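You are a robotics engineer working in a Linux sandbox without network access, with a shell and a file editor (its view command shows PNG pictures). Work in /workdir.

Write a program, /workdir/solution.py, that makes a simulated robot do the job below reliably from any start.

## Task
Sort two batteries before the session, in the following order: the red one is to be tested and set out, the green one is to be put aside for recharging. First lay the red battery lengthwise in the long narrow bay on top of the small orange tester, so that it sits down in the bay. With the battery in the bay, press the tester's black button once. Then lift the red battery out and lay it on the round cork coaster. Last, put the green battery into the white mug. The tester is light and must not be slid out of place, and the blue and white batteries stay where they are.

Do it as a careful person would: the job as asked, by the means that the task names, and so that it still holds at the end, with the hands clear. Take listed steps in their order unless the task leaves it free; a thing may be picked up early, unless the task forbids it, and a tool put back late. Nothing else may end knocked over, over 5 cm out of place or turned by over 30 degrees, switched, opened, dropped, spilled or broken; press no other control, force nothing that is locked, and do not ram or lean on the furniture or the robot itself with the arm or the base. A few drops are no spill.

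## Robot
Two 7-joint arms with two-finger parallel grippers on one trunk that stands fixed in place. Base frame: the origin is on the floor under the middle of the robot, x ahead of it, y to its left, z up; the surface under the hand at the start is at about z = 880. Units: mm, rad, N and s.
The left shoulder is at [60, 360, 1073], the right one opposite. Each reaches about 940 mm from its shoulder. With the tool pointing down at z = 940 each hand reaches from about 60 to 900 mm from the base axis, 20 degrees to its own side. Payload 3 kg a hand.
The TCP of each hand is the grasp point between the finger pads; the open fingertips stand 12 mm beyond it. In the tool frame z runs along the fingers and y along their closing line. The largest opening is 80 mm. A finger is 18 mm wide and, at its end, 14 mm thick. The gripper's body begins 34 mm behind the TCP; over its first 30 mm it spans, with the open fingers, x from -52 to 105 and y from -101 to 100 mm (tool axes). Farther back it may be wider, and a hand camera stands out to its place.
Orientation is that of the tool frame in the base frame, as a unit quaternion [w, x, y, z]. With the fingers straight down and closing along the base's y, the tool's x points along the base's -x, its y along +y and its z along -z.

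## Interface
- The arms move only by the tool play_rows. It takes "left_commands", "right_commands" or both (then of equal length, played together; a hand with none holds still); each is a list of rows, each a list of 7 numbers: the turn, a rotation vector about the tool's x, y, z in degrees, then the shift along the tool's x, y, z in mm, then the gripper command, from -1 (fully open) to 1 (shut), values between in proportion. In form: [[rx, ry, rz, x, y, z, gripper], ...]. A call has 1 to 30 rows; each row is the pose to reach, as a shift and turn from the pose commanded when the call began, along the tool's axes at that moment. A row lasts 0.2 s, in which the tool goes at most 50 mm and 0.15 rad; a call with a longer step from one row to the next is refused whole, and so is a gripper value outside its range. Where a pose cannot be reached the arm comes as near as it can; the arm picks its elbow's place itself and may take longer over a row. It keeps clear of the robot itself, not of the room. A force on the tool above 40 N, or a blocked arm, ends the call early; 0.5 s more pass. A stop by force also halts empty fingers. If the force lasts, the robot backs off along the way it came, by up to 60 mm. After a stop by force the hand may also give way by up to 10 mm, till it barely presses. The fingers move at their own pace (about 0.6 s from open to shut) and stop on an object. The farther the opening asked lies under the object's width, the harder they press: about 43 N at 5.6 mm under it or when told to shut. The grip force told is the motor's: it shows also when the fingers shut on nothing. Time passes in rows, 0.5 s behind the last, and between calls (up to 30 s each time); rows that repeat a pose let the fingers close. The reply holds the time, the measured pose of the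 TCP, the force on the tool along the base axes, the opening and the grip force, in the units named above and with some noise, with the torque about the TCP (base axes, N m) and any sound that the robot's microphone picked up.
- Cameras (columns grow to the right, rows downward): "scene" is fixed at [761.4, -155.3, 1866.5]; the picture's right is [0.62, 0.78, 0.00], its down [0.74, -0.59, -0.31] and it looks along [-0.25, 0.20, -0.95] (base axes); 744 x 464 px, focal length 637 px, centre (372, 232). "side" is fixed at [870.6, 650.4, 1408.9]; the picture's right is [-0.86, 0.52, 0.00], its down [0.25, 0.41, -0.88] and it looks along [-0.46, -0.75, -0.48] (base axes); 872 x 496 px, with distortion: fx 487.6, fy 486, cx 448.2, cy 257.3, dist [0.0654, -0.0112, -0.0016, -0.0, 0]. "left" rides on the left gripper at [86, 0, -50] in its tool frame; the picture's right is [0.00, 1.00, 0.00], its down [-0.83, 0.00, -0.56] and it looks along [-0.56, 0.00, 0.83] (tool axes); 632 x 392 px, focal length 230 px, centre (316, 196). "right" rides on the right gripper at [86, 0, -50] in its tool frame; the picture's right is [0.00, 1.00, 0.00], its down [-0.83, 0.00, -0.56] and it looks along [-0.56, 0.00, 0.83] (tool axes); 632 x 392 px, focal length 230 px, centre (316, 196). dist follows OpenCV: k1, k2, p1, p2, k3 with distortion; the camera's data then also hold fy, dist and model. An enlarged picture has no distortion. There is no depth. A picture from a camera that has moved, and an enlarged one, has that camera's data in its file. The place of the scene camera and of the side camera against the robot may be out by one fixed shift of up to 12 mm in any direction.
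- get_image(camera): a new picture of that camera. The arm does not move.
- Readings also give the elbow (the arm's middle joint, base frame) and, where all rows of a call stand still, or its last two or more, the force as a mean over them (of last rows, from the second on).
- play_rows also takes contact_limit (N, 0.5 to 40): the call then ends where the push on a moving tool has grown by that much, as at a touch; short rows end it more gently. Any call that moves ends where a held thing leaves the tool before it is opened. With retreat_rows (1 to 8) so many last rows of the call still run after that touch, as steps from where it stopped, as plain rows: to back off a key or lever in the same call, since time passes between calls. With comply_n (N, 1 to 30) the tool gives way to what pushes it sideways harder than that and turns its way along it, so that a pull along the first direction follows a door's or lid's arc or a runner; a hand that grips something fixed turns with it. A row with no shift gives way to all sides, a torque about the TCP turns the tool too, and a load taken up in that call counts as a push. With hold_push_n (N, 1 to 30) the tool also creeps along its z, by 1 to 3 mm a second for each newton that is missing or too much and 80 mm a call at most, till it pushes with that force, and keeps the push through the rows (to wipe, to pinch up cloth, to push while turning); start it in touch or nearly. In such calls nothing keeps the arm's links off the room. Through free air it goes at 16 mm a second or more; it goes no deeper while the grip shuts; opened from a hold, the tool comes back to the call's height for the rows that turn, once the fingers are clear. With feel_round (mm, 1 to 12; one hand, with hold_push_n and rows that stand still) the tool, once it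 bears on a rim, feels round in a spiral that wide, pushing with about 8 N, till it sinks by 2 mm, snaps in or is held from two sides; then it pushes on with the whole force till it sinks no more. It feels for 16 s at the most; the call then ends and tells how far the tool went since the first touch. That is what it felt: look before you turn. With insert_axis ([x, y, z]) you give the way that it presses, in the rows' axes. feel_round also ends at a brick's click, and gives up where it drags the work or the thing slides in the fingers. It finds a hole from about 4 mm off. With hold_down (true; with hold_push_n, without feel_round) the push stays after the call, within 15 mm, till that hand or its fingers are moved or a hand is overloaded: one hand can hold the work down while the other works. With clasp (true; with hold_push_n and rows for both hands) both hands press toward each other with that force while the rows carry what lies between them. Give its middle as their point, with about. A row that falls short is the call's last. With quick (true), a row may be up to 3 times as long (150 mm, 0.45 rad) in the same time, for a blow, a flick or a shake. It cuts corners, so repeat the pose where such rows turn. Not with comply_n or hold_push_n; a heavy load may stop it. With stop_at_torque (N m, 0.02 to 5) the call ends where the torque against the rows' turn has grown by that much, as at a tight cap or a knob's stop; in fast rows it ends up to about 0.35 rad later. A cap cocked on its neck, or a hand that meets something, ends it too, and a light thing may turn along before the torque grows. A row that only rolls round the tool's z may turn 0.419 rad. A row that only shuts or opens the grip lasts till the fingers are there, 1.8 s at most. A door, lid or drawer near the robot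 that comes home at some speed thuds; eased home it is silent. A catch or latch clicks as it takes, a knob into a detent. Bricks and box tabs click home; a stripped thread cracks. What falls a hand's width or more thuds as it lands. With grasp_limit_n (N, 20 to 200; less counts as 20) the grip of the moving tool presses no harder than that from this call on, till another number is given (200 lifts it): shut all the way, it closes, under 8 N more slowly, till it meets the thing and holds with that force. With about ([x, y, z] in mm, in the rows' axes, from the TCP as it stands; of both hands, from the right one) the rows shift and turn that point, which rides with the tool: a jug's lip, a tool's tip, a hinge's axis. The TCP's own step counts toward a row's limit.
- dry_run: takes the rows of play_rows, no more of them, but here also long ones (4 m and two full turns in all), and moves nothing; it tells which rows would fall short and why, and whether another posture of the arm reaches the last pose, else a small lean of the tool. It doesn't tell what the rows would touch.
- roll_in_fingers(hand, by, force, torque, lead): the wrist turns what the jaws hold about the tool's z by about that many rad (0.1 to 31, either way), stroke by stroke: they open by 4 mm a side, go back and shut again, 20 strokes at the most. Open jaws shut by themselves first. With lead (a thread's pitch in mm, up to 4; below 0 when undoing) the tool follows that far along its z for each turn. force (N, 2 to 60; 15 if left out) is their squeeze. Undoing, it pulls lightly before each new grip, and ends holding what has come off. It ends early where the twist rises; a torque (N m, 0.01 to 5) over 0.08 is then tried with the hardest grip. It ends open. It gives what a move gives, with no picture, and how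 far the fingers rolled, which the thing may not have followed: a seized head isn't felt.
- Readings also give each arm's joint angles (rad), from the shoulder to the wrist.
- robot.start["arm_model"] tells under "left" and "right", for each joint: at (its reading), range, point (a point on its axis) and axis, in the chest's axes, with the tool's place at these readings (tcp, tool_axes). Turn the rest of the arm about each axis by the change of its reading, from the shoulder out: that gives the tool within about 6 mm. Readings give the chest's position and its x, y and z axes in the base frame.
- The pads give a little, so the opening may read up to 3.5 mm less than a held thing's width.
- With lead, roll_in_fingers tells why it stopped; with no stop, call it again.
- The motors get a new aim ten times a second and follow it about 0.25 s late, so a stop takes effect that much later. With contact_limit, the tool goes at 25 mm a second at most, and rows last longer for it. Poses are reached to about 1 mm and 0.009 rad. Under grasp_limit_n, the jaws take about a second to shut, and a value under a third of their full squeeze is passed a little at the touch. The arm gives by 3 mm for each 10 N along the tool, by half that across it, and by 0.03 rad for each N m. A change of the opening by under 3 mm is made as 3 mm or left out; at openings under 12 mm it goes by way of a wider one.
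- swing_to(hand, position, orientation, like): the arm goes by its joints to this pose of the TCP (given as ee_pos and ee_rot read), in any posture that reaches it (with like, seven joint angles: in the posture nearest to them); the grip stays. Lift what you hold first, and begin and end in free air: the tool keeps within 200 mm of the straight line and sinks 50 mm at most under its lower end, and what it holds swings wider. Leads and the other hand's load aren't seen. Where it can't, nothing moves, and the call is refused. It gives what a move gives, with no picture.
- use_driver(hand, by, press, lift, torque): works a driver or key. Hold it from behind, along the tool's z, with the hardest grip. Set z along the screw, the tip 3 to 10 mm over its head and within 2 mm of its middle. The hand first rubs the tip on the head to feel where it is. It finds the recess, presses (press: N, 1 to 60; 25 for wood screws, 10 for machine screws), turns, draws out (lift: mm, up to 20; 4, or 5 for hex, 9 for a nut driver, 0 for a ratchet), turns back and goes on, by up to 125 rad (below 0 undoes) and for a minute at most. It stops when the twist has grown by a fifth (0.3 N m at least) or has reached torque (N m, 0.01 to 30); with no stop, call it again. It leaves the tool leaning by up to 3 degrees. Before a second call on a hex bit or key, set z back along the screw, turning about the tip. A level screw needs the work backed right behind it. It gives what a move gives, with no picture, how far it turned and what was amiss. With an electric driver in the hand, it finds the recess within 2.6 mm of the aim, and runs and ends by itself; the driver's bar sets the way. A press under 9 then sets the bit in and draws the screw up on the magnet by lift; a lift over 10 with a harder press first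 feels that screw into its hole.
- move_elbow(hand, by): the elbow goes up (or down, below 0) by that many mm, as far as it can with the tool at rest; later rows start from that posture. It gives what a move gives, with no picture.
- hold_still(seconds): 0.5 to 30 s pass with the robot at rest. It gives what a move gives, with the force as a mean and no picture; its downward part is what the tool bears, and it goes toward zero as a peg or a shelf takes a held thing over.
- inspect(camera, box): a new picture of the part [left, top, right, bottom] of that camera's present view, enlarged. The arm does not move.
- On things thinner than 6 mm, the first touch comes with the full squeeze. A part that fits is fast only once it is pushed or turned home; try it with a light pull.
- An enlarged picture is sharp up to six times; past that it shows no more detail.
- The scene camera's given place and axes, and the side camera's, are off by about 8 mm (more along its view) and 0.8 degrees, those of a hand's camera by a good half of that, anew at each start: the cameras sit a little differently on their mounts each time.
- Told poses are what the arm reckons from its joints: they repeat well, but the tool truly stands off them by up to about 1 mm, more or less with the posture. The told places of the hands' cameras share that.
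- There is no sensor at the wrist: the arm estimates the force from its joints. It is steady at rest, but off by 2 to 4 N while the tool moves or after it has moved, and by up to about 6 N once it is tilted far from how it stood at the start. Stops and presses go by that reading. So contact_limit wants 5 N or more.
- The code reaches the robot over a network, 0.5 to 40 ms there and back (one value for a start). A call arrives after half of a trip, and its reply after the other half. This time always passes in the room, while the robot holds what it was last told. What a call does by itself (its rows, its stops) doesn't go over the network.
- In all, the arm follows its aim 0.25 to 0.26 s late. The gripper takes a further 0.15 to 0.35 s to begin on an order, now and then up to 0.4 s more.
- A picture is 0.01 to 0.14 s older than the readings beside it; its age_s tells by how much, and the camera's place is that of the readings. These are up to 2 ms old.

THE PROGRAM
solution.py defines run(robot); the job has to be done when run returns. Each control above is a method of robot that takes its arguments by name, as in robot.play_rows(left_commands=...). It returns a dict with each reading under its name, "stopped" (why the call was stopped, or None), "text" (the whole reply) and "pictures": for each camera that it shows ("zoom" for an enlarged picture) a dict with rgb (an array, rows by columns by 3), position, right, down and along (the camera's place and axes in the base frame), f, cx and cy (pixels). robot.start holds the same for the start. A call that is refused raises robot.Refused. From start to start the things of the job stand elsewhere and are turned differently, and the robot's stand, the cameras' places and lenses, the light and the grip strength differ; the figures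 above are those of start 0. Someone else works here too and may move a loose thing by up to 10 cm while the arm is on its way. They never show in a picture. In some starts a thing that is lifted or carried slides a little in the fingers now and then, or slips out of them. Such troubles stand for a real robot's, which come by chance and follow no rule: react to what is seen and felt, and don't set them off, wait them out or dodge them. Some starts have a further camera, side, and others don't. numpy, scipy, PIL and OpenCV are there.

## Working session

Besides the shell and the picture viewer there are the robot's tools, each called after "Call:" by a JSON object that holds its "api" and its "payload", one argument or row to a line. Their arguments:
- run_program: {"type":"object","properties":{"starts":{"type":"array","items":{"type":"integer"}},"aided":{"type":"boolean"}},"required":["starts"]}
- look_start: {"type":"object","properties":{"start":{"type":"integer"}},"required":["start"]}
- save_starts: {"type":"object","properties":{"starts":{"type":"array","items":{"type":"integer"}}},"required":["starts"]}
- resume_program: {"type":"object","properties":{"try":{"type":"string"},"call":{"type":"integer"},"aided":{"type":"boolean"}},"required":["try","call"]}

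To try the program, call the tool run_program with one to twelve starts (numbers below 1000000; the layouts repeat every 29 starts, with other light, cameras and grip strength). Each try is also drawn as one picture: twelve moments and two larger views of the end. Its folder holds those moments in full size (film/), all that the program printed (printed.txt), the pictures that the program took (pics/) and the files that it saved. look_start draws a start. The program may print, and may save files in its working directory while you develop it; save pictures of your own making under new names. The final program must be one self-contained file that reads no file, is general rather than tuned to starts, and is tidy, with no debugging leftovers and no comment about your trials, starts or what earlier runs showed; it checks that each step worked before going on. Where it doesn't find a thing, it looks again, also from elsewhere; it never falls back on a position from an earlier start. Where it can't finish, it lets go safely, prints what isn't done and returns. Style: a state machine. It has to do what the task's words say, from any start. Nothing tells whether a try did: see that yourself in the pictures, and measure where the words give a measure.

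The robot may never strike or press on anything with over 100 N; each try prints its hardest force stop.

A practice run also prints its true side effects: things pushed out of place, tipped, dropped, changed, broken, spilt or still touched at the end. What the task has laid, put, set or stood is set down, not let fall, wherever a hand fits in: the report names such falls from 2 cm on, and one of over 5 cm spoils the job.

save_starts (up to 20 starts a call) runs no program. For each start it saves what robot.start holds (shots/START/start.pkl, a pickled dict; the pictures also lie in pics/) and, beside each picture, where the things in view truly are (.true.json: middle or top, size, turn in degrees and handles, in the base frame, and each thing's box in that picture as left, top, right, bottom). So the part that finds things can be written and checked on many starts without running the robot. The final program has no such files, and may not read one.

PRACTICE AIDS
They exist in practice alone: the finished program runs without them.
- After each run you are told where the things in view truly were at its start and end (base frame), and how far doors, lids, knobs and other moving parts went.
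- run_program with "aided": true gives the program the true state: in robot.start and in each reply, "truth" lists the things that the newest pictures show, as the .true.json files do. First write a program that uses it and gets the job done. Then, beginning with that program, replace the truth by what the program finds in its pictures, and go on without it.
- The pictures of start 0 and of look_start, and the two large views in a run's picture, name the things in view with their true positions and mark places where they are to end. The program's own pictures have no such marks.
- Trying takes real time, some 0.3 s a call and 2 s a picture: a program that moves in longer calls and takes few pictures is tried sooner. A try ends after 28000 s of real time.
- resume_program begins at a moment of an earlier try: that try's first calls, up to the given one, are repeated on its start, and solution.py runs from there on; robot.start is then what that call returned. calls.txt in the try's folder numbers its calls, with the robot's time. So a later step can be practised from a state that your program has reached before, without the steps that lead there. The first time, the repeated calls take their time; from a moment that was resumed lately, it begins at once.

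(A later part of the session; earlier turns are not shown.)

Call:
{"api": "run_program", "payload": {
  "starts": [2113,3214,4315,5416,6517,7618,8719,9820,10921,12022,13123,14224]
}}

```text
start 2113: the program ran to its end; ended at 185 s after 125 calls; force stops 0; side effects: none; picture: runs/024_start2113/film.png
truly, at the start (base frame, mm): rechargeable battery middle [796.0, -38.0, 887.0], turned 114.0 degrees; battery tester's bay top [680.0, -18.0, 896.0], turned -90.0 degrees; battery test button middle [664.0, -64.0, 906.0], slid to -0.0 (shut 0.0, open 2.0); coaster middle [630.0, 339.0, 883.0], turned 25.0 degrees; rechargeable battery middle [589.0, -315.0, 887.0], turned -90.0 degrees; mug middle [703.0, -371.0, 927.0], turned 72.0 degrees; battery tester middle [680.0, -48.0, 892.0], turned -90.0 degrees; crumpled lyric sheet middle [849.0, 270.0, 902.0], turned 0.0 degrees; tempo knob middle [888.0, -57.0, 917.0], turned to -0.0 degrees (shut 0.0, open 270.0)
truly, at the end (base frame, mm): rechargeable battery middle [629.0, 340.0, 893.0], turned 90.0 degrees; battery tester's bay top [680.0, -18.0, 896.0], turned -90.0 degrees; battery test button middle [664.0, -64.0, 906.0], slid to -0.0 (shut 0.0, open 2.0); coaster middle [630.0, 339.0, 883.0], turned 25.0 degrees; rechargeable battery middle [697.0, -388.0, 894.0], turned -90.0 degrees; mug middle [703.0, -371.0, 927.0], turned 72.0 degrees; elbow mat middle [588.0, 658.0, 883.0], turned 0.0 degrees
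truly, parts that move: battery test button slides from 0 (shut) to 2 (open) mm: -0 at the start, -0 to 2 on the way, -0 at the end; tempo knob turns from 0 (shut) to 270 (open) degrees: -0 at the start, -0 to -0 on the way, -0 at the end; metronome switch slides from 0 (shut) to 12 (open) mm: 0 at the start, 0 to 0 on the way, 0 at the end; recorder's red button slides from 0 (shut) to 2 (open) mm: -0 at the start, -0 to -0 on the way, -0 at the end; recorder's grey button slides from 0 (shut) to 2 (open) mm: -0 at the start, -0 to -0 on the way, -0 at the end; recorder power switch slides from 0 (shut) to 12 (open) mm: 0 at the start, 0 to 0 on the way, 0 at the end; c eight piano key turns from 0 (shut) to 3 (open) degrees: -0 at the start, -0 to -0 on the way, -0 at the end; b seven piano key turns from 0 (shut) to 3 (open) degrees: -0 at the start, -0 to -0 on the way, -0 at the end
All done.

start 3214: the program ran to its end; ended at 177 s after 121 calls; force stops 0; side effects: none; picture: runs/024_start3214/film.png
truly, at the start (base frame, mm): rechargeable battery middle [680.0, 112.0, 887.0], turned 122.0 degrees; battery tester's bay top [682.0, 10.0, 896.0], turned -90.0 degrees; battery test button middle [666.0, -36.0, 906.0], slid to -0.0 (shut 0.0, open 2.0); coaster middle [686.0, 348.0, 883.0], turned 6.0 degrees; rechargeable battery middle [611.0, -180.0, 887.0], turned -55.0 degrees; mug middle [652.0, -453.0, 927.0], turned 148.0 degrees; battery tester middle [682.0, -20.0, 892.0], turned -90.0 degrees; crumpled lyric sheet middle [799.0, 270.0, 902.0], turned 0.0 degrees
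truly, at the end (base frame, mm): rechargeable battery middle [686.0, 348.0, 893.0], turned 90.0 degrees; battery tester's bay top [683.0, 10.0, 896.0], turned -90.0 degrees; battery test button middle [666.0, -36.0, 906.0], slid to -0.0 (shut 0.0, open 2.0); coaster middle [686.0, 348.0, 883.0], turned 6.0 degrees; rechargeable battery middle [667.0, -462.0, 894.0], turned -59.0 degrees; mug middle [652.0, -453.0, 927.0], turned 148.0 degrees; elbow mat middle [538.0, 658.0, 883.0], turned 0.0 degrees
truly, parts that move: battery test button slides from 0 (shut) to 2 (open) mm: -0 at the start, -0 to 2 on the way, -0 at the end; recorder's red button slides from 0 (shut) to 2 (open) mm: -0 at the start, -0 to -0 on the way, -0 at the end; recorder's grey button slides from 0 (shut) to 2 (open) mm: -0 at the start, -0 to -0 on the way, -0 at the end; recorder power switch slides from 0 (shut) to 12 (open) mm: 0 at the start, 0 to 0 on the way, 0 at the end; metronome switch slides from 0 (shut) to 12 (open) mm: 0 at the start, 0 to 0 on the way, 0 at the end; tempo knob turns from 0 (shut) to 270 (open) degrees: -0 at the start, -0 to -0 on the way, -0 at the end; c eight piano key turns from 0 (shut) to 3 (open) degrees: -0 at the start, -0 to -0 on the way, -0 at the end; b seven piano key turns from 0 (shut) to 3 (open) degrees: -0 at the start, -0 to -0 on the way, -0 at the end
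All done.

start 4315: the program ran to its end; ended at 183 s after 125 calls; force stops 0; side effects: none; picture: runs/024_start4315/film.png
truly, at the start (base frame, mm): rechargeable battery middle [674.0, 286.0, 887.0], turned -146.0 degrees; battery tester's bay top [551.0, 60.0, 896.0], turned -90.0 degrees; battery test button middle [535.0, 14.0, 906.0], slid to -0.0 (shut 0.0, open 2.0); coaster middle [544.0, 467.0, 883.0], turned -87.0 degrees; rechargeable battery middle [503.0, -119.0, 887.0], turned -122.0 degrees; mug middle [564.0, -435.0, 927.0], turned -157.0 degrees; battery tester middle [551.0, 30.0, 892.0], turned -90.0 degrees; crumpled lyric sheet middle [799.0, 320.0, 902.0], turned 0.0 degrees
truly, at the end (base frame, mm): rechargeable battery middle [544.0, 478.0, 893.0], turned -90.0 degrees; battery tester's bay top [551.0, 60.0, 896.0], turned -90.0 degrees; battery test button middle [535.0, 14.0, 906.0], slid to -0.0 (shut 0.0, open 2.0); coaster middle [544.0, 467.0, 883.0], turned -87.0 degrees; rechargeable battery middle [580.0, -429.0, 894.0], turned -120.0 degrees; mug middle [564.0, -435.0, 927.0], turned -156.0 degrees
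truly, parts that move: battery test button slides from 0 (shut) to 2 (open) mm: -0 at the start, -0 to 2 on the way, -0 at the end; recorder power switch slides from 0 (shut) to 12 (open) mm: 0 at the start, 0 to 0 on the way, 0 at the end; recorder's grey button slides from 0 (shut) to 2 (open) mm: -0 at the start, -0 to -0 on the way, -0 at the end; recorder's red button slides from 0 (shut) to 2 (open) mm: -0 at the start, -0 to -0 on the way, -0 at the end; tempo knob turns from 0 (shut) to 270 (open) degrees: -0 at the start, -0 to -0 on the way, -0 at the end; metronome switch slides from 0 (shut) to 12 (open) mm: 0 at the start, 0 to 0 on the way, 0 at the end; c eight piano key turns from 0 (shut) to 3 (open) degrees: -0 at the start, -0 to -0 on the way, -0 at the end; b seven piano key turns from 0 (shut) to 3 (open) degrees: -0 at the start, -0 to -0 on the way, -0 at the end
All done.

start 5416: the program ran to its end; ended at 207 s after 135 calls; force stops 0; side effects: none; picture: runs/024_start5416/film.png
truly, at the start (base frame, mm): rechargeable battery middle [677.0, 152.0, 887.0], turned -109.0 degrees; battery tester's bay top [680.0, -80.0, 896.0], turned -90.0 degrees; battery test button middle [664.0, -126.0, 906.0], slid to -0.0 (shut 0.0, open 2.0); coaster middle [757.0, 51.0, 883.0], turned -25.0 degrees; rechargeable battery middle [578.0, -485.0, 887.0], turned 157.0 degrees; mug middle [733.0, -512.0, 927.0], turned 142.0 degrees; battery tester middle [680.0, -110.0, 892.0], turned -90.0 degrees
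truly, at the end (base frame, mm): rechargeable battery middle [757.0, 53.0, 893.0], turned -90.0 degrees; battery tester's bay top [680.0, -80.0, 896.0], turned -90.0 degrees; battery test button middle [664.0, -126.0, 906.0], slid to -0.0 (shut 0.0, open 2.0); coaster middle [757.0, 51.0, 883.0], turned -25.0 degrees; rechargeable battery middle [747.0, -523.0, 894.0], turned 150.0 degrees; mug middle [733.0, -512.0, 927.0], turned 142.0 degrees; elbow mat middle [588.0, 658.0, 883.0], turned 0.0 degrees
truly, parts that move: battery test button slides from 0 (shut) to 2 (open) mm: -0 at the start, -0 to 2 on the way, -0 at the end; metronome switch slides from 0 (shut) to 12 (open) mm: 0 at the start, 0 to 0 on the way, 0 at the end; tempo knob turns from 0 (shut) to 270 (open) degrees: -0 at the start, -0 to -0 on the way, -0 at the end; recorder's red button slides from 0 (shut) to 2 (open) mm: -0 at the start, -0 to -0 on the way, -0 at the end; recorder's grey button slides from 0 (shut) to 2 (open) mm: -0 at the start, -0 to -0 on the way, -0 at the end; recorder power switch slides from 0 (shut) to 12 (open) mm: 0 at the start, 0 to 0 on the way, 0 at the end; lead test button slides from 0 (shut) to 2 (open) mm: -0 at the start, -0 to -0 on the way, -0 at the end
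All done.

start 6517: the program ran to its end; ended at 179 s after 129 calls; force stops 0; side effects: none; picture: runs/024_start6517/film.png
truly, at the start (base frame, mm): rechargeable battery middle [712.0, 98.0, 887.0], turned -16.0 degrees; battery tester's bay top [558.0, 10.0, 896.0], turned -90.0 degrees; battery test button middle [542.0, -36.0, 906.0], slid to -0.0 (shut 0.0, open 2.0); coaster middle [578.0, 416.0, 883.0], turned 172.0 degrees; rechargeable battery middle [520.0, -340.0, 887.0], turned 117.0 degrees; mug middle [538.0, -256.0, 927.0], turned -174.0 degrees; crumpled lyric sheet middle [799.0, 270.0, 902.0], turned 0.0 degrees; recorder's red button middle [858.0, -242.0, 920.0], slid to -0.0 (shut 0.0, open 2.0); recorder's grey button middle [853.0, -287.0, 920.0], slid to -0.0 (shut 0.0, open 2.0); recorder power switch middle [840.0, -356.0, 923.0], slid to 0.0 (shut 0.0, open 12.0); metronome switch middle [836.0, -108.0, 915.0], slid to 0.0 (shut 0.0, open 12.0); battery tester middle [558.0, -20.0, 892.0], turned -90.0 degrees; tempo knob middle [838.0, -57.0, 917.0], turned to -0.0 degrees (shut 0.0, open 270.0); desk recorder middle [904.0, -303.0, 899.0], turned -96.0 degrees
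truly, at the end (base frame, mm): rechargeable battery middle [579.0, 416.0, 893.0], turned -90.0 degrees; battery tester's bay top [558.0, 9.0, 896.0], turned -90.0 degrees; battery test button middle [542.0, -37.0, 906.0], slid to -0.0 (shut 0.0, open 2.0); coaster middle [578.0, 416.0, 883.0], turned 172.0 degrees; rechargeable battery middle [556.0, -256.0, 894.0], turned 150.0 degrees; mug middle [538.0, -256.0, 927.0], turned -174.0 degrees; elbow mat middle [538.0, 658.0, 883.0], turned 0.0 degrees
truly, parts that move: battery test button slides from 0 (shut) to 2 (open) mm: -0 at the start, -0 to 2 on the way, -0 at the end; recorder's red button slides from 0 (shut) to 2 (open) mm: -0 at the start, -0 to -0 on the way, -0 at the end; recorder's grey button slides from 0 (shut) to 2 (open) mm: -0 at the start, -0 to -0 on the way, -0 at the end; recorder power switch slides from 0 (shut) to 12 (open) mm: 0 at the start, 0 to 0 on the way, 0 at the end; metronome switch slides from 0 (shut) to 12 (open) mm: 0 at the start, 0 to 0 on the way, 0 at the end; tempo knob turns from 0 (shut) to 270 (open) degrees: -0 at the start, -0 to -0 on the way, -0 at the end; c eight piano key turns from 0 (shut) to 3 (open) degrees: -0 at the start, -0 to -0 on the way, -0 at the end; b seven piano key turns from 0 (shut) to 3 (open) degrees: -0 at the start, -0 to -0 on the way, -0 at the end
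All done.

start 7618: the program ran to its end; ended at 179 s after 125 calls; force stops 0; side effects: none; picture: runs/024_start7618/film.png
truly, at the start (base frame, mm): rechargeable battery middle [664.0, 308.0, 887.0], turned -161.0 degrees; battery tester's bay top [563.0, 60.0, 896.0], turned -90.0 degrees; battery test button middle [547.0, 14.0, 906.0], slid to -0.0 (shut 0.0, open 2.0); coaster middle [607.0, 418.0, 883.0], turned 42.0 degrees; rechargeable battery middle [566.0, -138.0, 887.0], turned -91.0 degrees; mug middle [629.0, -288.0, 927.0], turned 84.0 degrees; crumpled lyric sheet middle [799.0, 320.0, 902.0], turned 0.0 degrees; battery tester middle [563.0, 30.0, 892.0], turned -90.0 degrees; recorder's grey button middle [853.0, -237.0, 920.0], slid to -0.0 (shut 0.0, open 2.0); recorder's red button middle [858.0, -192.0, 920.0], slid to -0.0 (shut 0.0, open 2.0); recorder power switch middle [840.0, -306.0, 923.0], slid to 0.0 (shut 0.0, open 12.0); metronome switch middle [836.0, -58.0, 915.0], slid to 0.0 (shut 0.0, open 12.0); tempo knob middle [838.0, -7.0, 917.0], turned to -0.0 degrees (shut 0.0, open 270.0)
truly, at the end (base frame, mm): rechargeable battery middle [607.0, 427.0, 893.0], turned -91.0 degrees; battery tester's bay top [564.0, 60.0, 896.0], turned -90.0 degrees; battery test button middle [548.0, 14.0, 906.0], slid to -0.0 (shut 0.0, open 2.0); coaster middle [607.0, 418.0, 883.0], turned 42.0 degrees; rechargeable battery middle [628.0, -305.0, 894.0], turned -90.0 degrees; mug middle [629.0, -288.0, 927.0], turned 84.0 degrees
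truly, parts that move: battery test button slides from 0 (shut) to 2 (open) mm: -0 at the start, -0 to 2 on the way, -0 at the end; recorder's grey button slides from 0 (shut) to 2 (open) mm: -0 at the start, -0 to -0 on the way, -0 at the end; recorder's red button slides from 0 (shut) to 2 (open) mm: -0 at the start, -0 to -0 on the way, -0 at the end; recorder power switch slides from 0 (shut) to 12 (open) mm: 0 at the start, 0 to 0 on the way, 0 at the end; metronome switch slides from 0 (shut) to 12 (open) mm: 0 at the start, 0 to 0 on the way, 0 at the end; tempo knob turns from 0 (shut) to 270 (open) degrees: -0 at the start, -0 to -0 on the way, -0 at the end; c eight piano key turns from 0 (shut) to 3 (open) degrees: -0 at the start, -0 to -0 on the way, -0 at the end; b seven piano key turns from 0 (shut) to 3 (open) degrees: -0 at the start, -0 to -0 on the way, -0 at the end
All done.

start 8719: the program ran to its end; ended at 186 s after 129 calls; force stops 0; side effects: none; picture: runs/024_start8719/film.png
truly, at the start (base frame, mm): rechargeable battery middle [704.0, 228.0, 887.0], turned 134.0 degrees; battery tester's bay top [583.0, 60.0, 896.0], turned -90.0 degrees; battery test button middle [567.0, 14.0, 906.0], slid to -0.0 (shut 0.0, open 2.0); coaster middle [540.0, 453.0, 883.0], turned -46.0 degrees; rechargeable battery middle [684.0, -185.0, 887.0], turned 160.0 degrees; mug middle [706.0, -399.0, 927.0], turned -63.0 degrees; battery tester middle [583.0, 30.0, 892.0], turned -90.0 degrees; recorder's red button middle [858.0, -192.0, 920.0], slid to -0.0 (shut 0.0, open 2.0)
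truly, at the end (base frame, mm): rechargeable battery middle [540.0, 454.0, 893.0], turned 90.0 degrees; battery tester's bay top [583.0, 60.0, 896.0], turned -90.0 degrees; battery test button middle [567.0, 14.0, 906.0], slid to -0.0 (shut 0.0, open 2.0); coaster middle [540.0, 453.0, 883.0], turned -46.0 degrees; rechargeable battery middle [699.0, -382.0, 894.0], turned 165.0 degrees; mug middle [706.0, -399.0, 927.0], turned -63.0 degrees
truly, parts that move: battery test button slides from 0 (shut) to 2 (open) mm: -0 at the start, -0 to 2 on the way, -0 at the end; recorder's red button slides from 0 (shut) to 2 (open) mm: -0 at the start, -0 to -0 on the way, -0 at the end; recorder power switch slides from 0 (shut) to 12 (open) mm: 0 at the start, 0 to 0 on the way, 0 at the end; recorder's grey button slides from 0 (shut) to 2 (open) mm: -0 at the start, -0 to -0 on the way, -0 at the end; tempo knob turns from 0 (shut) to 270 (open) degrees: -0 at the start, -0 to -0 on the way, -0 at the end; metronome switch slides from 0 (shut) to 12 (open) mm: 0 at the start, 0 to 0 on the way, 0 at the end; c eight piano key turns from 0 (shut) to 3 (open) degrees: -0 at the start, -0 to -0 on the way, -0 at the end; b seven piano key turns from 0 (shut) to 3 (open) degrees: -0 at the start, -0 to -0 on the way, -0 at the end
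All done.

start 9820: the program ran to its end; ended at 180 s after 121 calls; force stops 0; side effects: none; picture: runs/024_start9820/film.png
truly, at the start (base frame, mm): rechargeable battery middle [761.0, 176.0, 887.0], turned -160.0 degrees; battery tester's bay top [698.0, 60.0, 896.0], turned -90.0 degrees; battery test button middle [682.0, 14.0, 906.0], slid to -0.0 (shut 0.0, open 2.0); coaster middle [609.0, 302.0, 883.0], turned -85.0 degrees; rechargeable battery middle [714.0, -164.0, 887.0], turned -18.0 degrees; mug middle [652.0, -376.0, 927.0], turned 150.0 degrees
truly, at the end (base frame, mm): rechargeable battery middle [610.0, 293.0, 893.0], turned -90.0 degrees; battery tester's bay top [698.0, 60.0, 896.0], turned -90.0 degrees; battery test button middle [682.0, 14.0, 906.0], slid to -0.0 (shut 0.0, open 2.0); coaster middle [609.0, 302.0, 883.0], turned -85.0 degrees; rechargeable battery middle [668.0, -385.0, 894.0], turned -15.0 degrees; mug middle [652.0, -376.0, 927.0], turned 150.0 degrees
truly, parts that move: battery test button slides from 0 (shut) to 2 (open) mm: -0 at the start, -0 to 2 on the way, -0 at the end; recorder power switch slides from 0 (shut) to 12 (open) mm: 0 at the start, 0 to 0 on the way, 0 at the end; recorder's grey button slides from 0 (shut) to 2 (open) mm: -0 at the start, -0 to -0 on the way, -0 at the end; recorder's red button slides from 0 (shut) to 2 (open) mm: -0 at the start, -0 to -0 on the way, -0 at the end; tempo knob turns from 0 (shut) to 270 (open) degrees: -0 at the start, -0 to -0 on the way, -0 at the end; metronome switch slides from 0 (shut) to 12 (open) mm: 0 at the start, 0 to 0 on the way, 0 at the end; c eight piano key turns from 0 (shut) to 3 (open) degrees: -0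 at the start, -0 to -0 on the way, -0 at the end; b seven piano key turns from 0 (shut) to 3 (open) degrees: -0 at the start, -0 to -0 on the way, -0 at the end
All done.

start 10921: the program ran to its end; ended at 194 s after 127 calls; force stops 0; side effects: none; picture: runs/024_start10921/film.png
truly, at the start (base frame, mm): rechargeable battery middle [750.0, -56.0, 887.0], turned -63.0 degrees; battery tester's bay top [630.0, 43.0, 896.0], turned -90.0 degrees; battery test button middle [614.0, -3.0, 906.0], slid to -0.0 (shut 0.0, open 2.0); coaster middle [802.0, 139.0, 883.0], turned 94.0 degrees; rechargeable battery middle [541.0, -169.0, 887.0], turned -80.0 degrees; mug middle [679.0, -406.0, 927.0], turned -162.0 degrees; battery tester middle [630.0, 13.0, 892.0], turned -90.0 degrees; recorder power switch middle [840.0, -356.0, 923.0], slid to 0.0 (shut 0.0, open 12.0); recorder's grey button middle [853.0, -287.0, 920.0], slid to -0.0 (shut 0.0, open 2.0); recorder's red button middle [858.0, -242.0, 920.0], slid to -0.0 (shut 0.0, open 2.0)
truly, at the end (base frame, mm): rechargeable battery middle [801.0, 141.0, 893.0], turned -74.0 degrees; battery tester's bay top [631.0, 43.0, 896.0], turned -90.0 degrees; battery test button middle [615.0, -3.0, 906.0], slid to -0.0 (shut 0.0, open 2.0); coaster middle [802.0, 139.0, 883.0], turned 94.0 degrees; rechargeable battery middle [696.0, -400.0, 894.0], turned -75.0 degrees; mug middle [679.0, -406.0, 927.0], turned -162.0 degrees; elbow mat middle [538.0, 658.0, 883.0], turned 0.0 degrees
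truly, parts that move: battery test button slides from 0 (shut) to 2 (open) mm: -0 at the start, -0 to 2 on the way, -0 at the end; recorder power switch slides from 0 (shut) to 12 (open) mm: 0 at the start, 0 to 0 on the way, 0 at the end; recorder's grey button slides from 0 (shut) to 2 (open) mm: -0 at the start, -0 to -0 on the way, -0 at the end; recorder's red button slides from 0 (shut) to 2 (open) mm: -0 at the start, -0 to -0 on the way, -0 at the end; metronome switch slides from 0 (shut) to 12 (open) mm: 0 at the start, 0 to 0 on the way, 0 at the end; tempo knob turns from 0 (shut) to 270 (open) degrees: -0 at the start, -0 to -0 on the way, -0 at the end
All done.

start 12022: the program ran to its end; ended at 187 s after 126 calls; force stops 0; side effects: none; picture: runs/024_start12022/film.png
truly, at the start (base frame, mm): rechargeable battery middle [714.0, 292.0, 887.0], turned -12.0 degrees; battery tester's bay top [630.0, 22.0, 896.0], turned -90.0 degrees; battery test button middle [614.0, -24.0, 906.0], slid to -0.0 (shut 0.0, open 2.0); coaster middle [619.0, 142.0, 883.0], turned 30.0 degrees; rechargeable battery middle [509.0, -74.0, 887.0], turned 62.0 degrees; mug middle [599.0, -389.0, 927.0], turned 77.0 degrees; recorder power switch middle [840.0, -306.0, 923.0], slid to 0.0 (shut 0.0, open 12.0); recorder's grey button middle [853.0, -237.0, 920.0], slid to -0.0 (shut 0.0, open 2.0); recorder's red button middle [858.0, -192.0, 920.0], slid to -0.0 (shut 0.0, open 2.0); battery tester middle [630.0, -8.0, 892.0], turned -90.0 degrees; memory card middle [829.0, -406.0, 902.0], turned -76.0 degrees; desk recorder middle [904.0, -253.0, 899.0], turned -96.0 degrees; crumpled lyric sheet middle [799.0, 320.0, 902.0], turned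 0.0 degrees; metronome switch middle [836.0, -58.0, 915.0], slid to 0.0 (shut 0.0, open 12.0); memory card middle [840.0, -450.0, 902.0], turned -76.0 degrees
truly, at the end (base frame, mm): rechargeable battery middle [619.0, 152.0, 893.0], turned -91.0 degrees; battery tester's bay top [630.0, 22.0, 896.0], turned -90.0 degrees; battery test button middle [614.0, -24.0, 906.0], slid to -0.0 (shut 0.0, open 2.0); coaster middle [619.0, 142.0, 883.0], turned 30.0 degrees; rechargeable battery middle [597.0, -407.0, 894.0], turned 60.0 degrees; mug middle [599.0, -389.0, 927.0], turned 77.0 degrees
truly, parts that move: battery test button slides from 0 (shut) to 2 (open) mm: -0 at the start, -0 to 2 on the way, -0 at the end; recorder power switch slides from 0 (shut) to 12 (open) mm: 0 at the start, 0 to 0 on the way, 0 at the end; recorder's grey button slides from 0 (shut) to 2 (open) mm: -0 at the start, -0 to -0 on the way, -0 at the end; recorder's red button slides from 0 (shut) to 2 (open) mm: -0 at the start, -0 to -0 on the way, -0 at the end; metronome switch slides from 0 (shut) to 12 (open) mm: 0 at the start, 0 to 0 on the way, 0 at the end; tempo knob turns from 0 (shut) to 270 (open) degrees: -0 at the start, -0 to -0 on the way, -0 at the end; lead test button slides from 0 (shut) to 2 (open) mm: -0 at the start, -0 to -0 on the way, -0 at the end
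All done.

start 13123: the program ran to its end; ended at 191 s after 135 calls; force stops 0; side effects: none; picture: runs/024_start13123/film.png
truly, at the start (base frame, mm): rechargeable battery middle [614.0, 202.0, 887.0], turned -8.0 degrees; battery tester's bay top [630.0, -58.0, 896.0], turned -90.0 degrees; battery test button middle [614.0, -104.0, 906.0], slid to -0.0 (shut 0.0, open 2.0); coaster middle [709.0, 113.0, 883.0], turned 120.0 degrees; rechargeable battery middle [508.0, -246.0, 887.0], turned 86.0 degrees; mug middle [637.0, -387.0, 927.0], turned 83.0 degrees; battery tester middle [630.0, -88.0, 892.0], turned -90.0 degrees
truly, at the end (base frame, mm): rechargeable battery middle [709.0, 106.0, 893.0], turned -90.0 degrees; battery tester's bay top [630.0, -58.0, 896.0], turned -90.0 degrees; battery test button middle [614.0, -104.0, 906.0], slid to -0.0 (shut 0.0, open 2.0); coaster middle [709.0, 113.0, 883.0], turned 120.0 degrees; rechargeable battery middle [635.0, -406.0, 894.0], turned 90.0 degrees; mug middle [637.0, -387.0, 927.0], turned 83.0 degrees
truly, parts that move: battery test button slides from 0 (shut) to 2 (open) mm: -0 at the start, -0 to 2 on the way, -0 at the end; recorder power switch slides from 0 (shut) to 12 (open) mm: 0 at the start, 0 to 0 on the way, 0 at the end; recorder's grey button slides from 0 (shut) to 2 (open) mm: -0 at the start, -0 to -0 on the way, -0 at the end; recorder's red button slides from 0 (shut) to 2 (open) mm: -0 at the start, -0 to -0 on the way, -0 at the end; metronome switch slides from 0 (shut) to 12 (open) mm: 0 at the start, 0 to 0 on the way, 0 at the end; tempo knob turns from 0 (shut) to 270 (open) degrees: -0 at the start, -0 to -0 on the way, -0 at the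 end; lead test button slides from 0 (shut) to 2 (open) mm: -0 at the start, -0 to -0 on the way, -0 at the end
All done.

start 14224: the program ran to its end; ended at 211 s after 144 calls; force stops 0; side effects: none; picture: runs/024_start14224/film.png
truly, at the start (base frame, mm): rechargeable battery middle [676.0, 5.0, 887.0], turned 46.0 degrees; battery tester's bay top [630.0, -83.0, 896.0], turned -90.0 degrees; battery test button middle [614.0, -129.0, 906.0], slid to -0.0 (shut 0.0, open 2.0); coaster middle [621.0, 200.0, 883.0], turned -40.0 degrees; rechargeable battery middle [569.0, -384.0, 887.0], turned -166.0 degrees; mug middle [667.0, -434.0, 927.0], turned 70.0 degrees; battery tester middle [630.0, -113.0, 892.0], turned -90.0 degrees; recorder power switch middle [840.0, -306.0, 923.0], slid to 0.0 (shut 0.0, open 12.0)
truly, at the end (base frame, mm): rechargeable battery middle [622.0, 201.0, 893.0], turned -90.0 degrees; battery tester's bay top [630.0, -83.0, 896.0], turned -90.0 degrees; battery test button middle [614.0, -129.0, 906.0], slid to -0.0 (shut 0.0, open 2.0); coaster middle [621.0, 200.0, 883.0], turned -40.0 degrees; rechargeable battery middle [746.0, -448.0, 894.0], turned -165.0 degrees; mug middle [751.0, -429.0, 927.0], turned 72.0 degrees
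truly, parts that move: battery test button slides from 0 (shut) to 2 (open) mm: -0 at the start, -0 to 2 on the way, -0 at the end; recorder power switch slides from 0 (shut) to 12 (open) mm: 0 at the start, 0 to 0 on the way, 0 at the end; recorder's grey button slides from 0 (shut) to 2 (open) mm: -0 at the start, -0 to -0 on the way, -0 at the end; recorder's red button slides from 0 (shut) to 2 (open) mm: -0 at the start, -0 to -0 on the way, -0 at the end; metronome switch slides from 0 (shut) to 12 (open) mm: 0 at the start, 0 to 0 on the way, 0 at the end; tempo knob turns from 0 (shut) to 270 (open) degrees: -0 at the start, -0 to -0 on the way, -0 at the end; lead test button slides from 0 (shut) to 2 (open) mm: -0 at the start, -0 to -0 on the way, -0 at the end
take: the mug has been moved
All done.
```

Call:
{"api": "run_program", "payload": {
  "starts": [29026,58027,87028,116000,145001,174002,203003,232004,261005]
}}

```text
start 29026: the program ran to its end; ended at 184 s after 134 calls; force stops 0; side effects: none; picture: runs/025_start29026/film.png
truly, at the start (base frame, mm): rechargeable battery middle [705.0, 355.0, 887.0], turned -98.0 degrees; battery tester's bay top [695.0, 110.0, 896.0], turned -90.0 degrees; battery test button middle [679.0, 64.0, 906.0], slid to -0.0 (shut 0.0, open 2.0); coaster middle [832.0, 177.0, 883.0], turned -92.0 degrees; rechargeable battery middle [685.0, -160.0, 887.0], turned 53.0 degrees; mug middle [577.0, -240.0, 927.0], turned 44.0 degrees; battery tester middle [695.0, 80.0, 892.0], turned -90.0 degrees
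truly, at the end (base frame, mm): rechargeable battery middle [835.0, 174.0, 893.0], turned -30.0 degrees; battery tester's bay top [696.0, 110.0, 896.0], turned -90.0 degrees; battery test button middle [680.0, 64.0, 906.0], slid to -0.0 (shut 0.0, open 2.0); coaster middle [832.0, 177.0, 883.0], turned -92.0 degrees; rechargeable battery middle [568.0, -256.0, 894.0], turned 60.0 degrees; mug middle [577.0, -240.0, 927.0], turned 45.0 degrees
truly, parts that move: battery test button slides from 0 (shut) to 2 (open) mm: -0 at the start, -0 to 2 on the way, -0 at the end; recorder power switch slides from 0 (shut) to 12 (open) mm: 0 at the start, 0 to 0 on the way, 0 at the end; recorder's grey button slides from 0 (shut) to 2 (open) mm: -0 at the start, -0 to -0 on the way, -0 at the end; recorder's red button slides from 0 (shut) to 2 (open) mm: -0 at the start, -0 to -0 on the way, -0 at the end; tempo knob turns from 0 (shut) to 270 (open) degrees: -0 at the start, -0 to -0 on the way, -0 at the end; metronome switch slides from 0 (shut) to 12 (open) mm: 0 at the start, 0 to 0 on the way, 0 at the end
All done.

start 58027: the program ran to its end; ended at 181 s after 129 calls; force stops 0; side effects: none; picture: runs/025_start58027/film.png
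truly, at the start (base frame, mm): rechargeable battery middle [650.0, 175.0, 887.0], turned 25.0 degrees; battery tester's bay top [630.0, 101.0, 896.0], turned -90.0 degrees; battery test button middle [614.0, 55.0, 906.0], slid to -0.0 (shut 0.0, open 2.0); coaster middle [632.0, 301.0, 883.0], turned 79.0 degrees; rechargeable battery middle [592.0, -69.0, 887.0], turned 8.0 degrees; mug middle [585.0, -272.0, 927.0], turned -171.0 degrees; crumpled lyric sheet middle [799.0, 320.0, 902.0], turned 0.0 degrees; battery tester middle [630.0, 71.0, 892.0], turned -90.0 degrees; metronome switch middle [836.0, -58.0, 915.0], slid to 0.0 (shut 0.0, open 12.0); recorder's red button middle [858.0, -192.0, 920.0], slid to -0.0 (shut 0.0, open 2.0); recorder's grey button middle [853.0, -237.0, 920.0], slid to -0.0 (shut 0.0, open 2.0); recorder power switch middle [840.0, -306.0, 923.0], slid to 0.0 (shut 0.0, open 12.0); tempo knob middle [838.0, -7.0, 917.0], turned to -0.0 degrees (shut 0.0, open 270.0)
truly, at the end (base frame, mm): rechargeable battery middle [632.0, 301.0, 893.0], turned -90.0 degrees; battery tester's bay top [630.0, 101.0, 896.0], turned -90.0 degrees; battery test button middle [614.0, 55.0, 906.0], slid to -0.0 (shut 0.0, open 2.0); coaster middle [632.0, 301.0, 883.0], turned 79.0 degrees; rechargeable battery middle [602.0, -270.0, 894.0], turned 15.0 degrees; mug middle [585.0, -272.0, 927.0], turned -171.0 degrees
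truly, parts that move: battery test button slides from 0 (shut) to 2 (open) mm: -0 at the start, -0 to 2 on the way, -0 at the end; metronome switch slides from 0 (shut) to 12 (open) mm: 0 at the start, 0 to 0 on the way, 0 at the end; recorder's red button slides from 0 (shut) to 2 (open) mm: -0 at the start, -0 to -0 on the way, -0 at the end; recorder's grey button slides from 0 (shut) to 2 (open) mm: -0 at the start, -0 to -0 on the way, -0 at the end; recorder power switch slides from 0 (shut) to 12 (open) mm: 0 at the start, 0 to 0 on the way, 0 at the end; tempo knob turns from 0 (shut) to 270 (open) degrees: -0 at the start, -0 to -0 on the way, -0 at the end; c eight piano key turns from 0 (shut) to 3 (open) degrees: -0 at the start, -0 to -0 on the way, -0 at the end
All done.

start 87028: the program ran to its end; ended at 181 s after 126 calls; force stops 0; side effects: none; picture: runs/025_start87028/film.png
truly, at the start (base frame, mm): rechargeable battery middle [706.0, 6.0, 887.0], turned 137.0 degrees; battery tester's bay top [630.0, -100.0, 896.0], turned -90.0 degrees; battery test button middle [614.0, -146.0, 906.0], slid to -0.0 (shut 0.0, open 2.0); coaster middle [528.0, 205.0, 883.0], turned 159.0 degrees; rechargeable battery middle [643.0, -374.0, 887.0], turned 144.0 degrees; mug middle [706.0, -579.0, 927.0], turned 21.0 degrees; battery tester middle [630.0, -130.0, 892.0], turned -90.0 degrees
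truly, at the end (base frame, mm): rechargeable battery middle [528.0, 213.0, 893.0], turned -90.0 degrees; battery tester's bay top [630.0, -100.0, 896.0], turned -90.0 degrees; battery test button middle [614.0, -146.0, 906.0], slid to -0.0 (shut 0.0, open 2.0); coaster middle [528.0, 205.0, 883.0], turned 159.0 degrees; rechargeable battery middle [689.0, -584.0, 894.0], turned 150.0 degrees; mug middle [706.0, -579.0, 927.0], turned 21.0 degrees
truly, parts that move: battery test button slides from 0 (shut) to 2 (open) mm: -0 at the start, -0 to 2 on the way, -0 at the end; recorder power switch slides from 0 (shut) to 12 (open) mm: 0 at the start, 0 to 0 on the way, 0 at the end; recorder's grey button slides from 0 (shut) to 2 (open) mm: -0 at the start, -0 to -0 on the way, -0 at the end; recorder's red button slides from 0 (shut) to 2 (open) mm: -0 at the start, -0 to -0 on the way, -0 at the end; metronome switch slides from 0 (shut) to 12 (open) mm: 0 at the start, 0 to 0 on the way, 0 at the end; tempo knob turns from 0 (shut) to 270 (open) degrees: -0 at the start, -0 to -0 on the way, -0 at the end; lead test button slides from 0 (shut) to 2 (open) mm: -0 at the start, -0 to -0 on the way, -0 at the end
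All done.

start 116000: the program ran to its end; ended at 195 s after 136 calls; force stops 0; side effects: none; picture: runs/025_start116000/film.png
truly, at the start (base frame, mm): rechargeable battery middle [734.0, 198.0, 887.0], turned 93.0 degrees; battery tester's bay top [680.0, -43.0, 896.0], turned -90.0 degrees; battery test button middle [664.0, -89.0, 906.0], slid to -0.0 (shut 0.0, open 2.0); coaster middle [634.0, 214.0, 883.0], turned 177.0 degrees; rechargeable battery middle [571.0, -71.0, 887.0], turned 141.0 degrees; mug middle [578.0, -248.0, 927.0], turned 74.0 degrees; battery tester middle [680.0, -73.0, 892.0], turned -90.0 degrees
truly, at the end (base frame, mm): rechargeable battery middle [635.0, 207.0, 893.0], turned -90.0 degrees; battery tester's bay top [681.0, -43.0, 896.0], turned -90.0 degrees; battery test button middle [665.0, -89.0, 906.0], slid to -0.0 (shut 0.0, open 2.0); coaster middle [634.0, 214.0, 883.0], turned 177.0 degrees; rechargeable battery middle [573.0, -265.0, 894.0], turned 135.0 degrees; mug middle [578.0, -248.0, 927.0], turned 74.0 degrees
truly, parts that move: battery test button slides from 0 (shut) to 2 (open) mm: -0 at the start, -0 to 2 on the way, -0 at the end; recorder's red button slides from 0 (shut) to 2 (open) mm: -0 at the start, -0 to -0 on the way, -0 at the end; recorder's grey button slides from 0 (shut) to 2 (open) mm: -0 at the start, -0 to -0 on the way, -0 at the end; metronome switch slides from 0 (shut) to 12 (open) mm: 0 at the start, 0 to 0 on the way, 0 at the end; recorder power switch slides from 0 (shut) to 12 (open) mm: 0 at the start, 0 to 0 on the way, 0 at the end; tempo knob turns from 0 (shut) to 270 (open) degrees: -0 at the start, -0 to -0 on the way, -0 at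 the end
All done.

start 145001: the program ran to its end; ended at 186 s after 129 calls; force stops 0; side effects: none; picture: runs/025_start145001/film.png
truly, at the start (base frame, mm): rechargeable battery middle [749.0, 31.0, 887.0], turned 156.0 degrees; battery tester's bay top [630.0, 148.0, 896.0], turned -90.0 degrees; battery test button middle [614.0, 102.0, 906.0], slid to -0.0 (shut 0.0, open 2.0); coaster middle [705.0, 260.0, 883.0], turned -163.0 degrees; rechargeable battery middle [526.0, -266.0, 887.0], turned -37.0 degrees; mug middle [693.0, -300.0, 927.0], turned 50.0 degrees; recorder power switch middle [840.0, -256.0, 923.0], slid to 0.0 (shut 0.0, open 12.0); battery tester middle [630.0, 118.0, 892.0], turned -90.0 degrees; memory card middle [829.0, -356.0, 902.0], turned -76.0 degrees; memory card middle [840.0, -400.0, 902.0], turned -76.0 degrees; recorder's grey button middle [853.0, -187.0, 920.0], slid to -0.0 (shut 0.0, open 2.0)
truly, at the end (base frame, mm): rechargeable battery middle [705.0, 260.0, 893.0], turned -91.0 degrees; battery tester's bay top [630.0, 148.0, 896.0], turned -90.0 degrees; battery test button middle [614.0, 102.0, 906.0], slid to -0.0 (shut 0.0, open 2.0); coaster middle [705.0, 260.0, 883.0], turned -163.0 degrees; rechargeable battery middle [681.0, -313.0, 894.0], turned -30.0 degrees; mug middle [693.0, -300.0, 927.0], turned 50.0 degrees
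truly, parts that move: battery test button slides from 0 (shut) to 2 (open) mm: -0 at the start, -0 to 2 on the way, -0 at the end; recorder power switch slides from 0 (shut) to 12 (open) mm: 0 at the start, 0 to 0 on the way, 0 at the end; recorder's grey button slides from 0 (shut) to 2 (open) mm: -0 at the start, -0 to -0 on the way, -0 at the end; recorder's red button slides from 0 (shut) to 2 (open) mm: -0 at the start, -0 to -0 on the way, -0 at the end; tempo knob turns from 0 (shut) to 270 (open) degrees: -0 at the start, -0 to -0 on the way, -0 at the end; metronome switch slides from 0 (shut) to 12 (open) mm: 0 at the start, 0 to 0 on the way, 0 at the end; lead test button slides from 0 (shut) to 2 (open) mm: -0 at the start, -0 to -0 on the way, -0 at the end
All done.

start 174002: the program ran to its end; ended at 175 s after 123 calls; force stops 0; side effects: none; picture: runs/025_start174002/film.png
truly, at the start (base frame, mm): rechargeable battery middle [625.0, 213.0, 887.0], turned -3.0 degrees; battery tester's bay top [581.0, 60.0, 896.0], turned -90.0 degrees; battery test button middle [565.0, 14.0, 906.0], slid to -0.0 (shut 0.0, open 2.0); coaster middle [625.0, 431.0, 883.0], turned 161.0 degrees; rechargeable battery middle [526.0, -205.0, 887.0], turned 159.0 degrees; mug middle [734.0, -235.0, 927.0], turned -125.0 degrees; battery tester middle [581.0, 30.0, 892.0], turned -90.0 degrees
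truly, at the end (base frame, mm): rechargeable battery middle [626.0, 432.0, 893.0], turned -90.0 degrees; battery tester's bay top [581.0, 60.0, 896.0], turned -90.0 degrees; battery test button middle [565.0, 14.0, 906.0], slid to -0.0 (shut 0.0, open 2.0); coaster middle [625.0, 431.0, 883.0], turned 161.0 degrees; rechargeable battery middle [745.0, -218.0, 894.0], turned 165.0 degrees; mug middle [734.0, -235.0, 927.0], turned -125.0 degrees
truly, parts that move: battery test button slides from 0 (shut) to 2 (open) mm: -0 at the start, -0 to 2 on the way, -0 at the end; recorder power switch slides from 0 (shut) to 12 (open) mm: 0 at the start, 0 to 0 on the way, 0 at the end; recorder's grey button slides from 0 (shut) to 2 (open) mm: -0 at the start, -0 to -0 on the way, -0 at the end; recorder's red button slides from 0 (shut) to 2 (open) mm: -0 at the start, -0 to -0 on the way, -0 at the end; tempo knob turns from 0 (shut) to 270 (open) degrees: -0 at the start, -0 to -0 on the way, -0 at the end; metronome switch slides from 0 (shut) to 12 (open) mm: 0 at the start, 0 to 0 on the way, 0 at the end; c eight piano key turns from 0 (shut) to 3 (open) degrees: -0 at the start, -0 to -0 on the way, -0 at the end; b seven piano key turns from 0 (shut) to 3 (open) degrees: -0 at the start, -0 to -0 on the way, -0 at the end
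All done.

start 203003: the program ran to its end; ended at 195 s after 128 calls; force stops 0; side effects: none; picture: runs/025_start203003/film.png
truly, at the start (base frame, mm): rechargeable battery middle [661.0, 82.0, 887.0], turned 137.0 degrees; battery tester's bay top [630.0, 19.0, 896.0], turned -90.0 degrees; battery test button middle [614.0, -27.0, 906.0], slid to -0.0 (shut 0.0, open 2.0); coaster middle [658.0, 233.0, 883.0], turned -70.0 degrees; rechargeable battery middle [532.0, -258.0, 887.0], turned 175.0 degrees; mug middle [739.0, -274.0, 927.0], turned -10.0 degrees; crumpled lyric sheet middle [799.0, 320.0, 902.0], turned 0.0 degrees; battery tester middle [630.0, -11.0, 892.0], turned -90.0 degrees
truly, at the end (base frame, mm): rechargeable battery middle [658.0, 224.0, 893.0], turned -89.0 degrees; battery tester's bay top [630.0, 19.0, 896.0], turned -90.0 degrees; battery test button middle [614.0, -27.0, 906.0], slid to -0.0 (shut 0.0, open 2.0); coaster middle [658.0, 233.0, 883.0], turned -71.0 degrees; rechargeable battery middle [720.0, -272.0, 894.0], turned 180.0 degrees; mug middle [739.0, -274.0, 927.0], turned -10.0 degrees
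truly, parts that move: battery test button slides from 0 (shut) to 2 (open) mm: -0 at the start, -0 to 2 on the way, -0 at the end; recorder power switch slides from 0 (shut) to 12 (open) mm: 0 at the start, 0 to 0 on the way, 0 at the end; recorder's grey button slides from 0 (shut) to 2 (open) mm: -0 at the start, -0 to -0 on the way, -0 at the end; recorder's red button slides from 0 (shut) to 2 (open) mm: -0 at the start, -0 to -0 on the way, -0 at the end; metronome switch slides from 0 (shut) to 12 (open) mm: 0 at the start, 0 to 0 on the way, 0 at the end; tempo knob turns from 0 (shut) to 270 (open) degrees: -0 at the start, -0 to -0 on the way, -0 at the end
All done.

start 232004: the program ran to its end; ended at 177 s after 122 calls; force stops 0; side effects: none; picture: runs/025_start232004/film.png
truly, at the start (base frame, mm): rechargeable battery middle [552.0, 299.0, 887.0], turned -178.0 degrees; battery tester's bay top [577.0, 60.0, 896.0], turned -90.0 degrees; battery test button middle [561.0, 14.0, 906.0], slid to -0.0 (shut 0.0, open 2.0); coaster middle [762.0, 162.0, 883.0], turned -88.0 degrees; rechargeable battery middle [502.0, -327.0, 887.0], turned -141.0 degrees; mug middle [586.0, -494.0, 927.0], turned -88.0 degrees; crumpled lyric sheet middle [799.0, 320.0, 902.0], turned 0.0 degrees; battery tester middle [577.0, 30.0, 892.0], turned -90.0 degrees; recorder power switch middle [840.0, -306.0, 923.0], slid to 0.0 (shut 0.0, open 12.0); recorder's grey button middle [853.0, -237.0, 920.0], slid to -0.0 (shut 0.0, open 2.0); recorder's red button middle [858.0, -192.0, 920.0], slid to -0.0 (shut 0.0, open 2.0)
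truly, at the end (base frame, mm): rechargeable battery middle [762.0, 170.0, 893.0], turned -91.0 degrees; battery tester's bay top [577.0, 60.0, 896.0], turned -90.0 degrees; battery test button middle [561.0, 14.0, 906.0], slid to -0.0 (shut 0.0, open 2.0); coaster middle [762.0, 162.0, 883.0], turned -88.0 degrees; rechargeable battery middle [586.0, -477.0, 894.0], turned -135.0 degrees; mug middle [586.0, -494.0, 927.0], turned -88.0 degrees
truly, parts that move: battery test button slides from 0 (shut) to 2 (open) mm: -0 at the start, -0 to 2 on the way, -0 at the end; recorder power switch slides from 0 (shut) to 12 (open) mm: 0 at the start, 0 to 0 on the way, 0 at the end; recorder's grey button slides from 0 (shut) to 2 (open) mm: -0 at the start, -0 to -0 on the way, -0 at the end; recorder's red button slides from 0 (shut) to 2 (open) mm: -0 at the start, -0 to -0 on the way, -0 at the end; tempo knob turns from 0 (shut) to 270 (open) degrees: -0 at the start, -0 to -0 on the way, -0 at the end; metronome switch slides from 0 (shut) to 12 (open) mm: 0 at the start, 0 to 0 on the way, 0 at the end; c eight piano key turns from 0 (shut) to 3 (open) degrees: -0 at the start, -0 to -0 on the way, -0 at the end; b seven piano key turns from 0 (shut) to 3 (open) degrees: -0 at the start, -0 to -0 on the way, -0 at the end
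All done.

start 261005: the program ran to its end; ended at 185 s after 122 calls; force stops 0; side effects: none; picture: runs/025_start261005/film.png
truly, at the start (base frame, mm): rechargeable battery middle [709.0, 79.0, 887.0], turned -29.0 degrees; battery tester's bay top [630.0, -6.0, 896.0], turned -90.0 degrees; battery test button middle [614.0, -52.0, 906.0], slid to -0.0 (shut 0.0, open 2.0); coaster middle [531.0, 182.0, 883.0], turned -73.0 degrees; rechargeable battery middle [585.0, -141.0, 887.0], turned 12.0 degrees; mug middle [657.0, -420.0, 927.0], turned -142.0 degrees; battery tester middle [630.0, -36.0, 892.0], turned -90.0 degrees
truly, at the end (base frame, mm): rechargeable battery middle [532.0, 192.0, 893.0], turned -90.0 degrees; battery tester's bay top [630.0, -5.0, 896.0], turned -90.0 degrees; battery test button middle [614.0, -51.0, 906.0], slid to -0.0 (shut 0.0, open 2.0); coaster middle [531.0, 182.0, 883.0], turned -73.0 degrees; rechargeable battery middle [671.0, -409.0, 894.0], turned 15.0 degrees; mug middle [657.0, -420.0, 927.0], turned -141.0 degrees
truly, parts that move: battery test button slides from 0 (shut) to 2 (open) mm: -0 at the start, -0 to 2 on the way, -0 at the end; recorder power switch slides from 0 (shut) to 12 (open) mm: 0 at the start, 0 to 0 on the way, 0 at the end; recorder's grey button slides from 0 (shut) to 2 (open) mm: -0 at the start, -0 to -0 on the way, -0 at the end; recorder's red button slides from 0 (shut) to 2 (open) mm: -0 at the start, -0 to -0 on the way, -0 at the end; metronome switch slides from 0 (shut) to 12 (open) mm: 0 at the start, 0 to 0 on the way, 0 at the end; tempo knob turns from 0 (shut) to 270 (open) degrees: -0 at the start, -0 to -0 on the way, -0 at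 the end; lead test button slides from 0 (shut) to 2 (open) mm: -0 at the start, -0 to -0 on the way, -0 at the end
All done.
```

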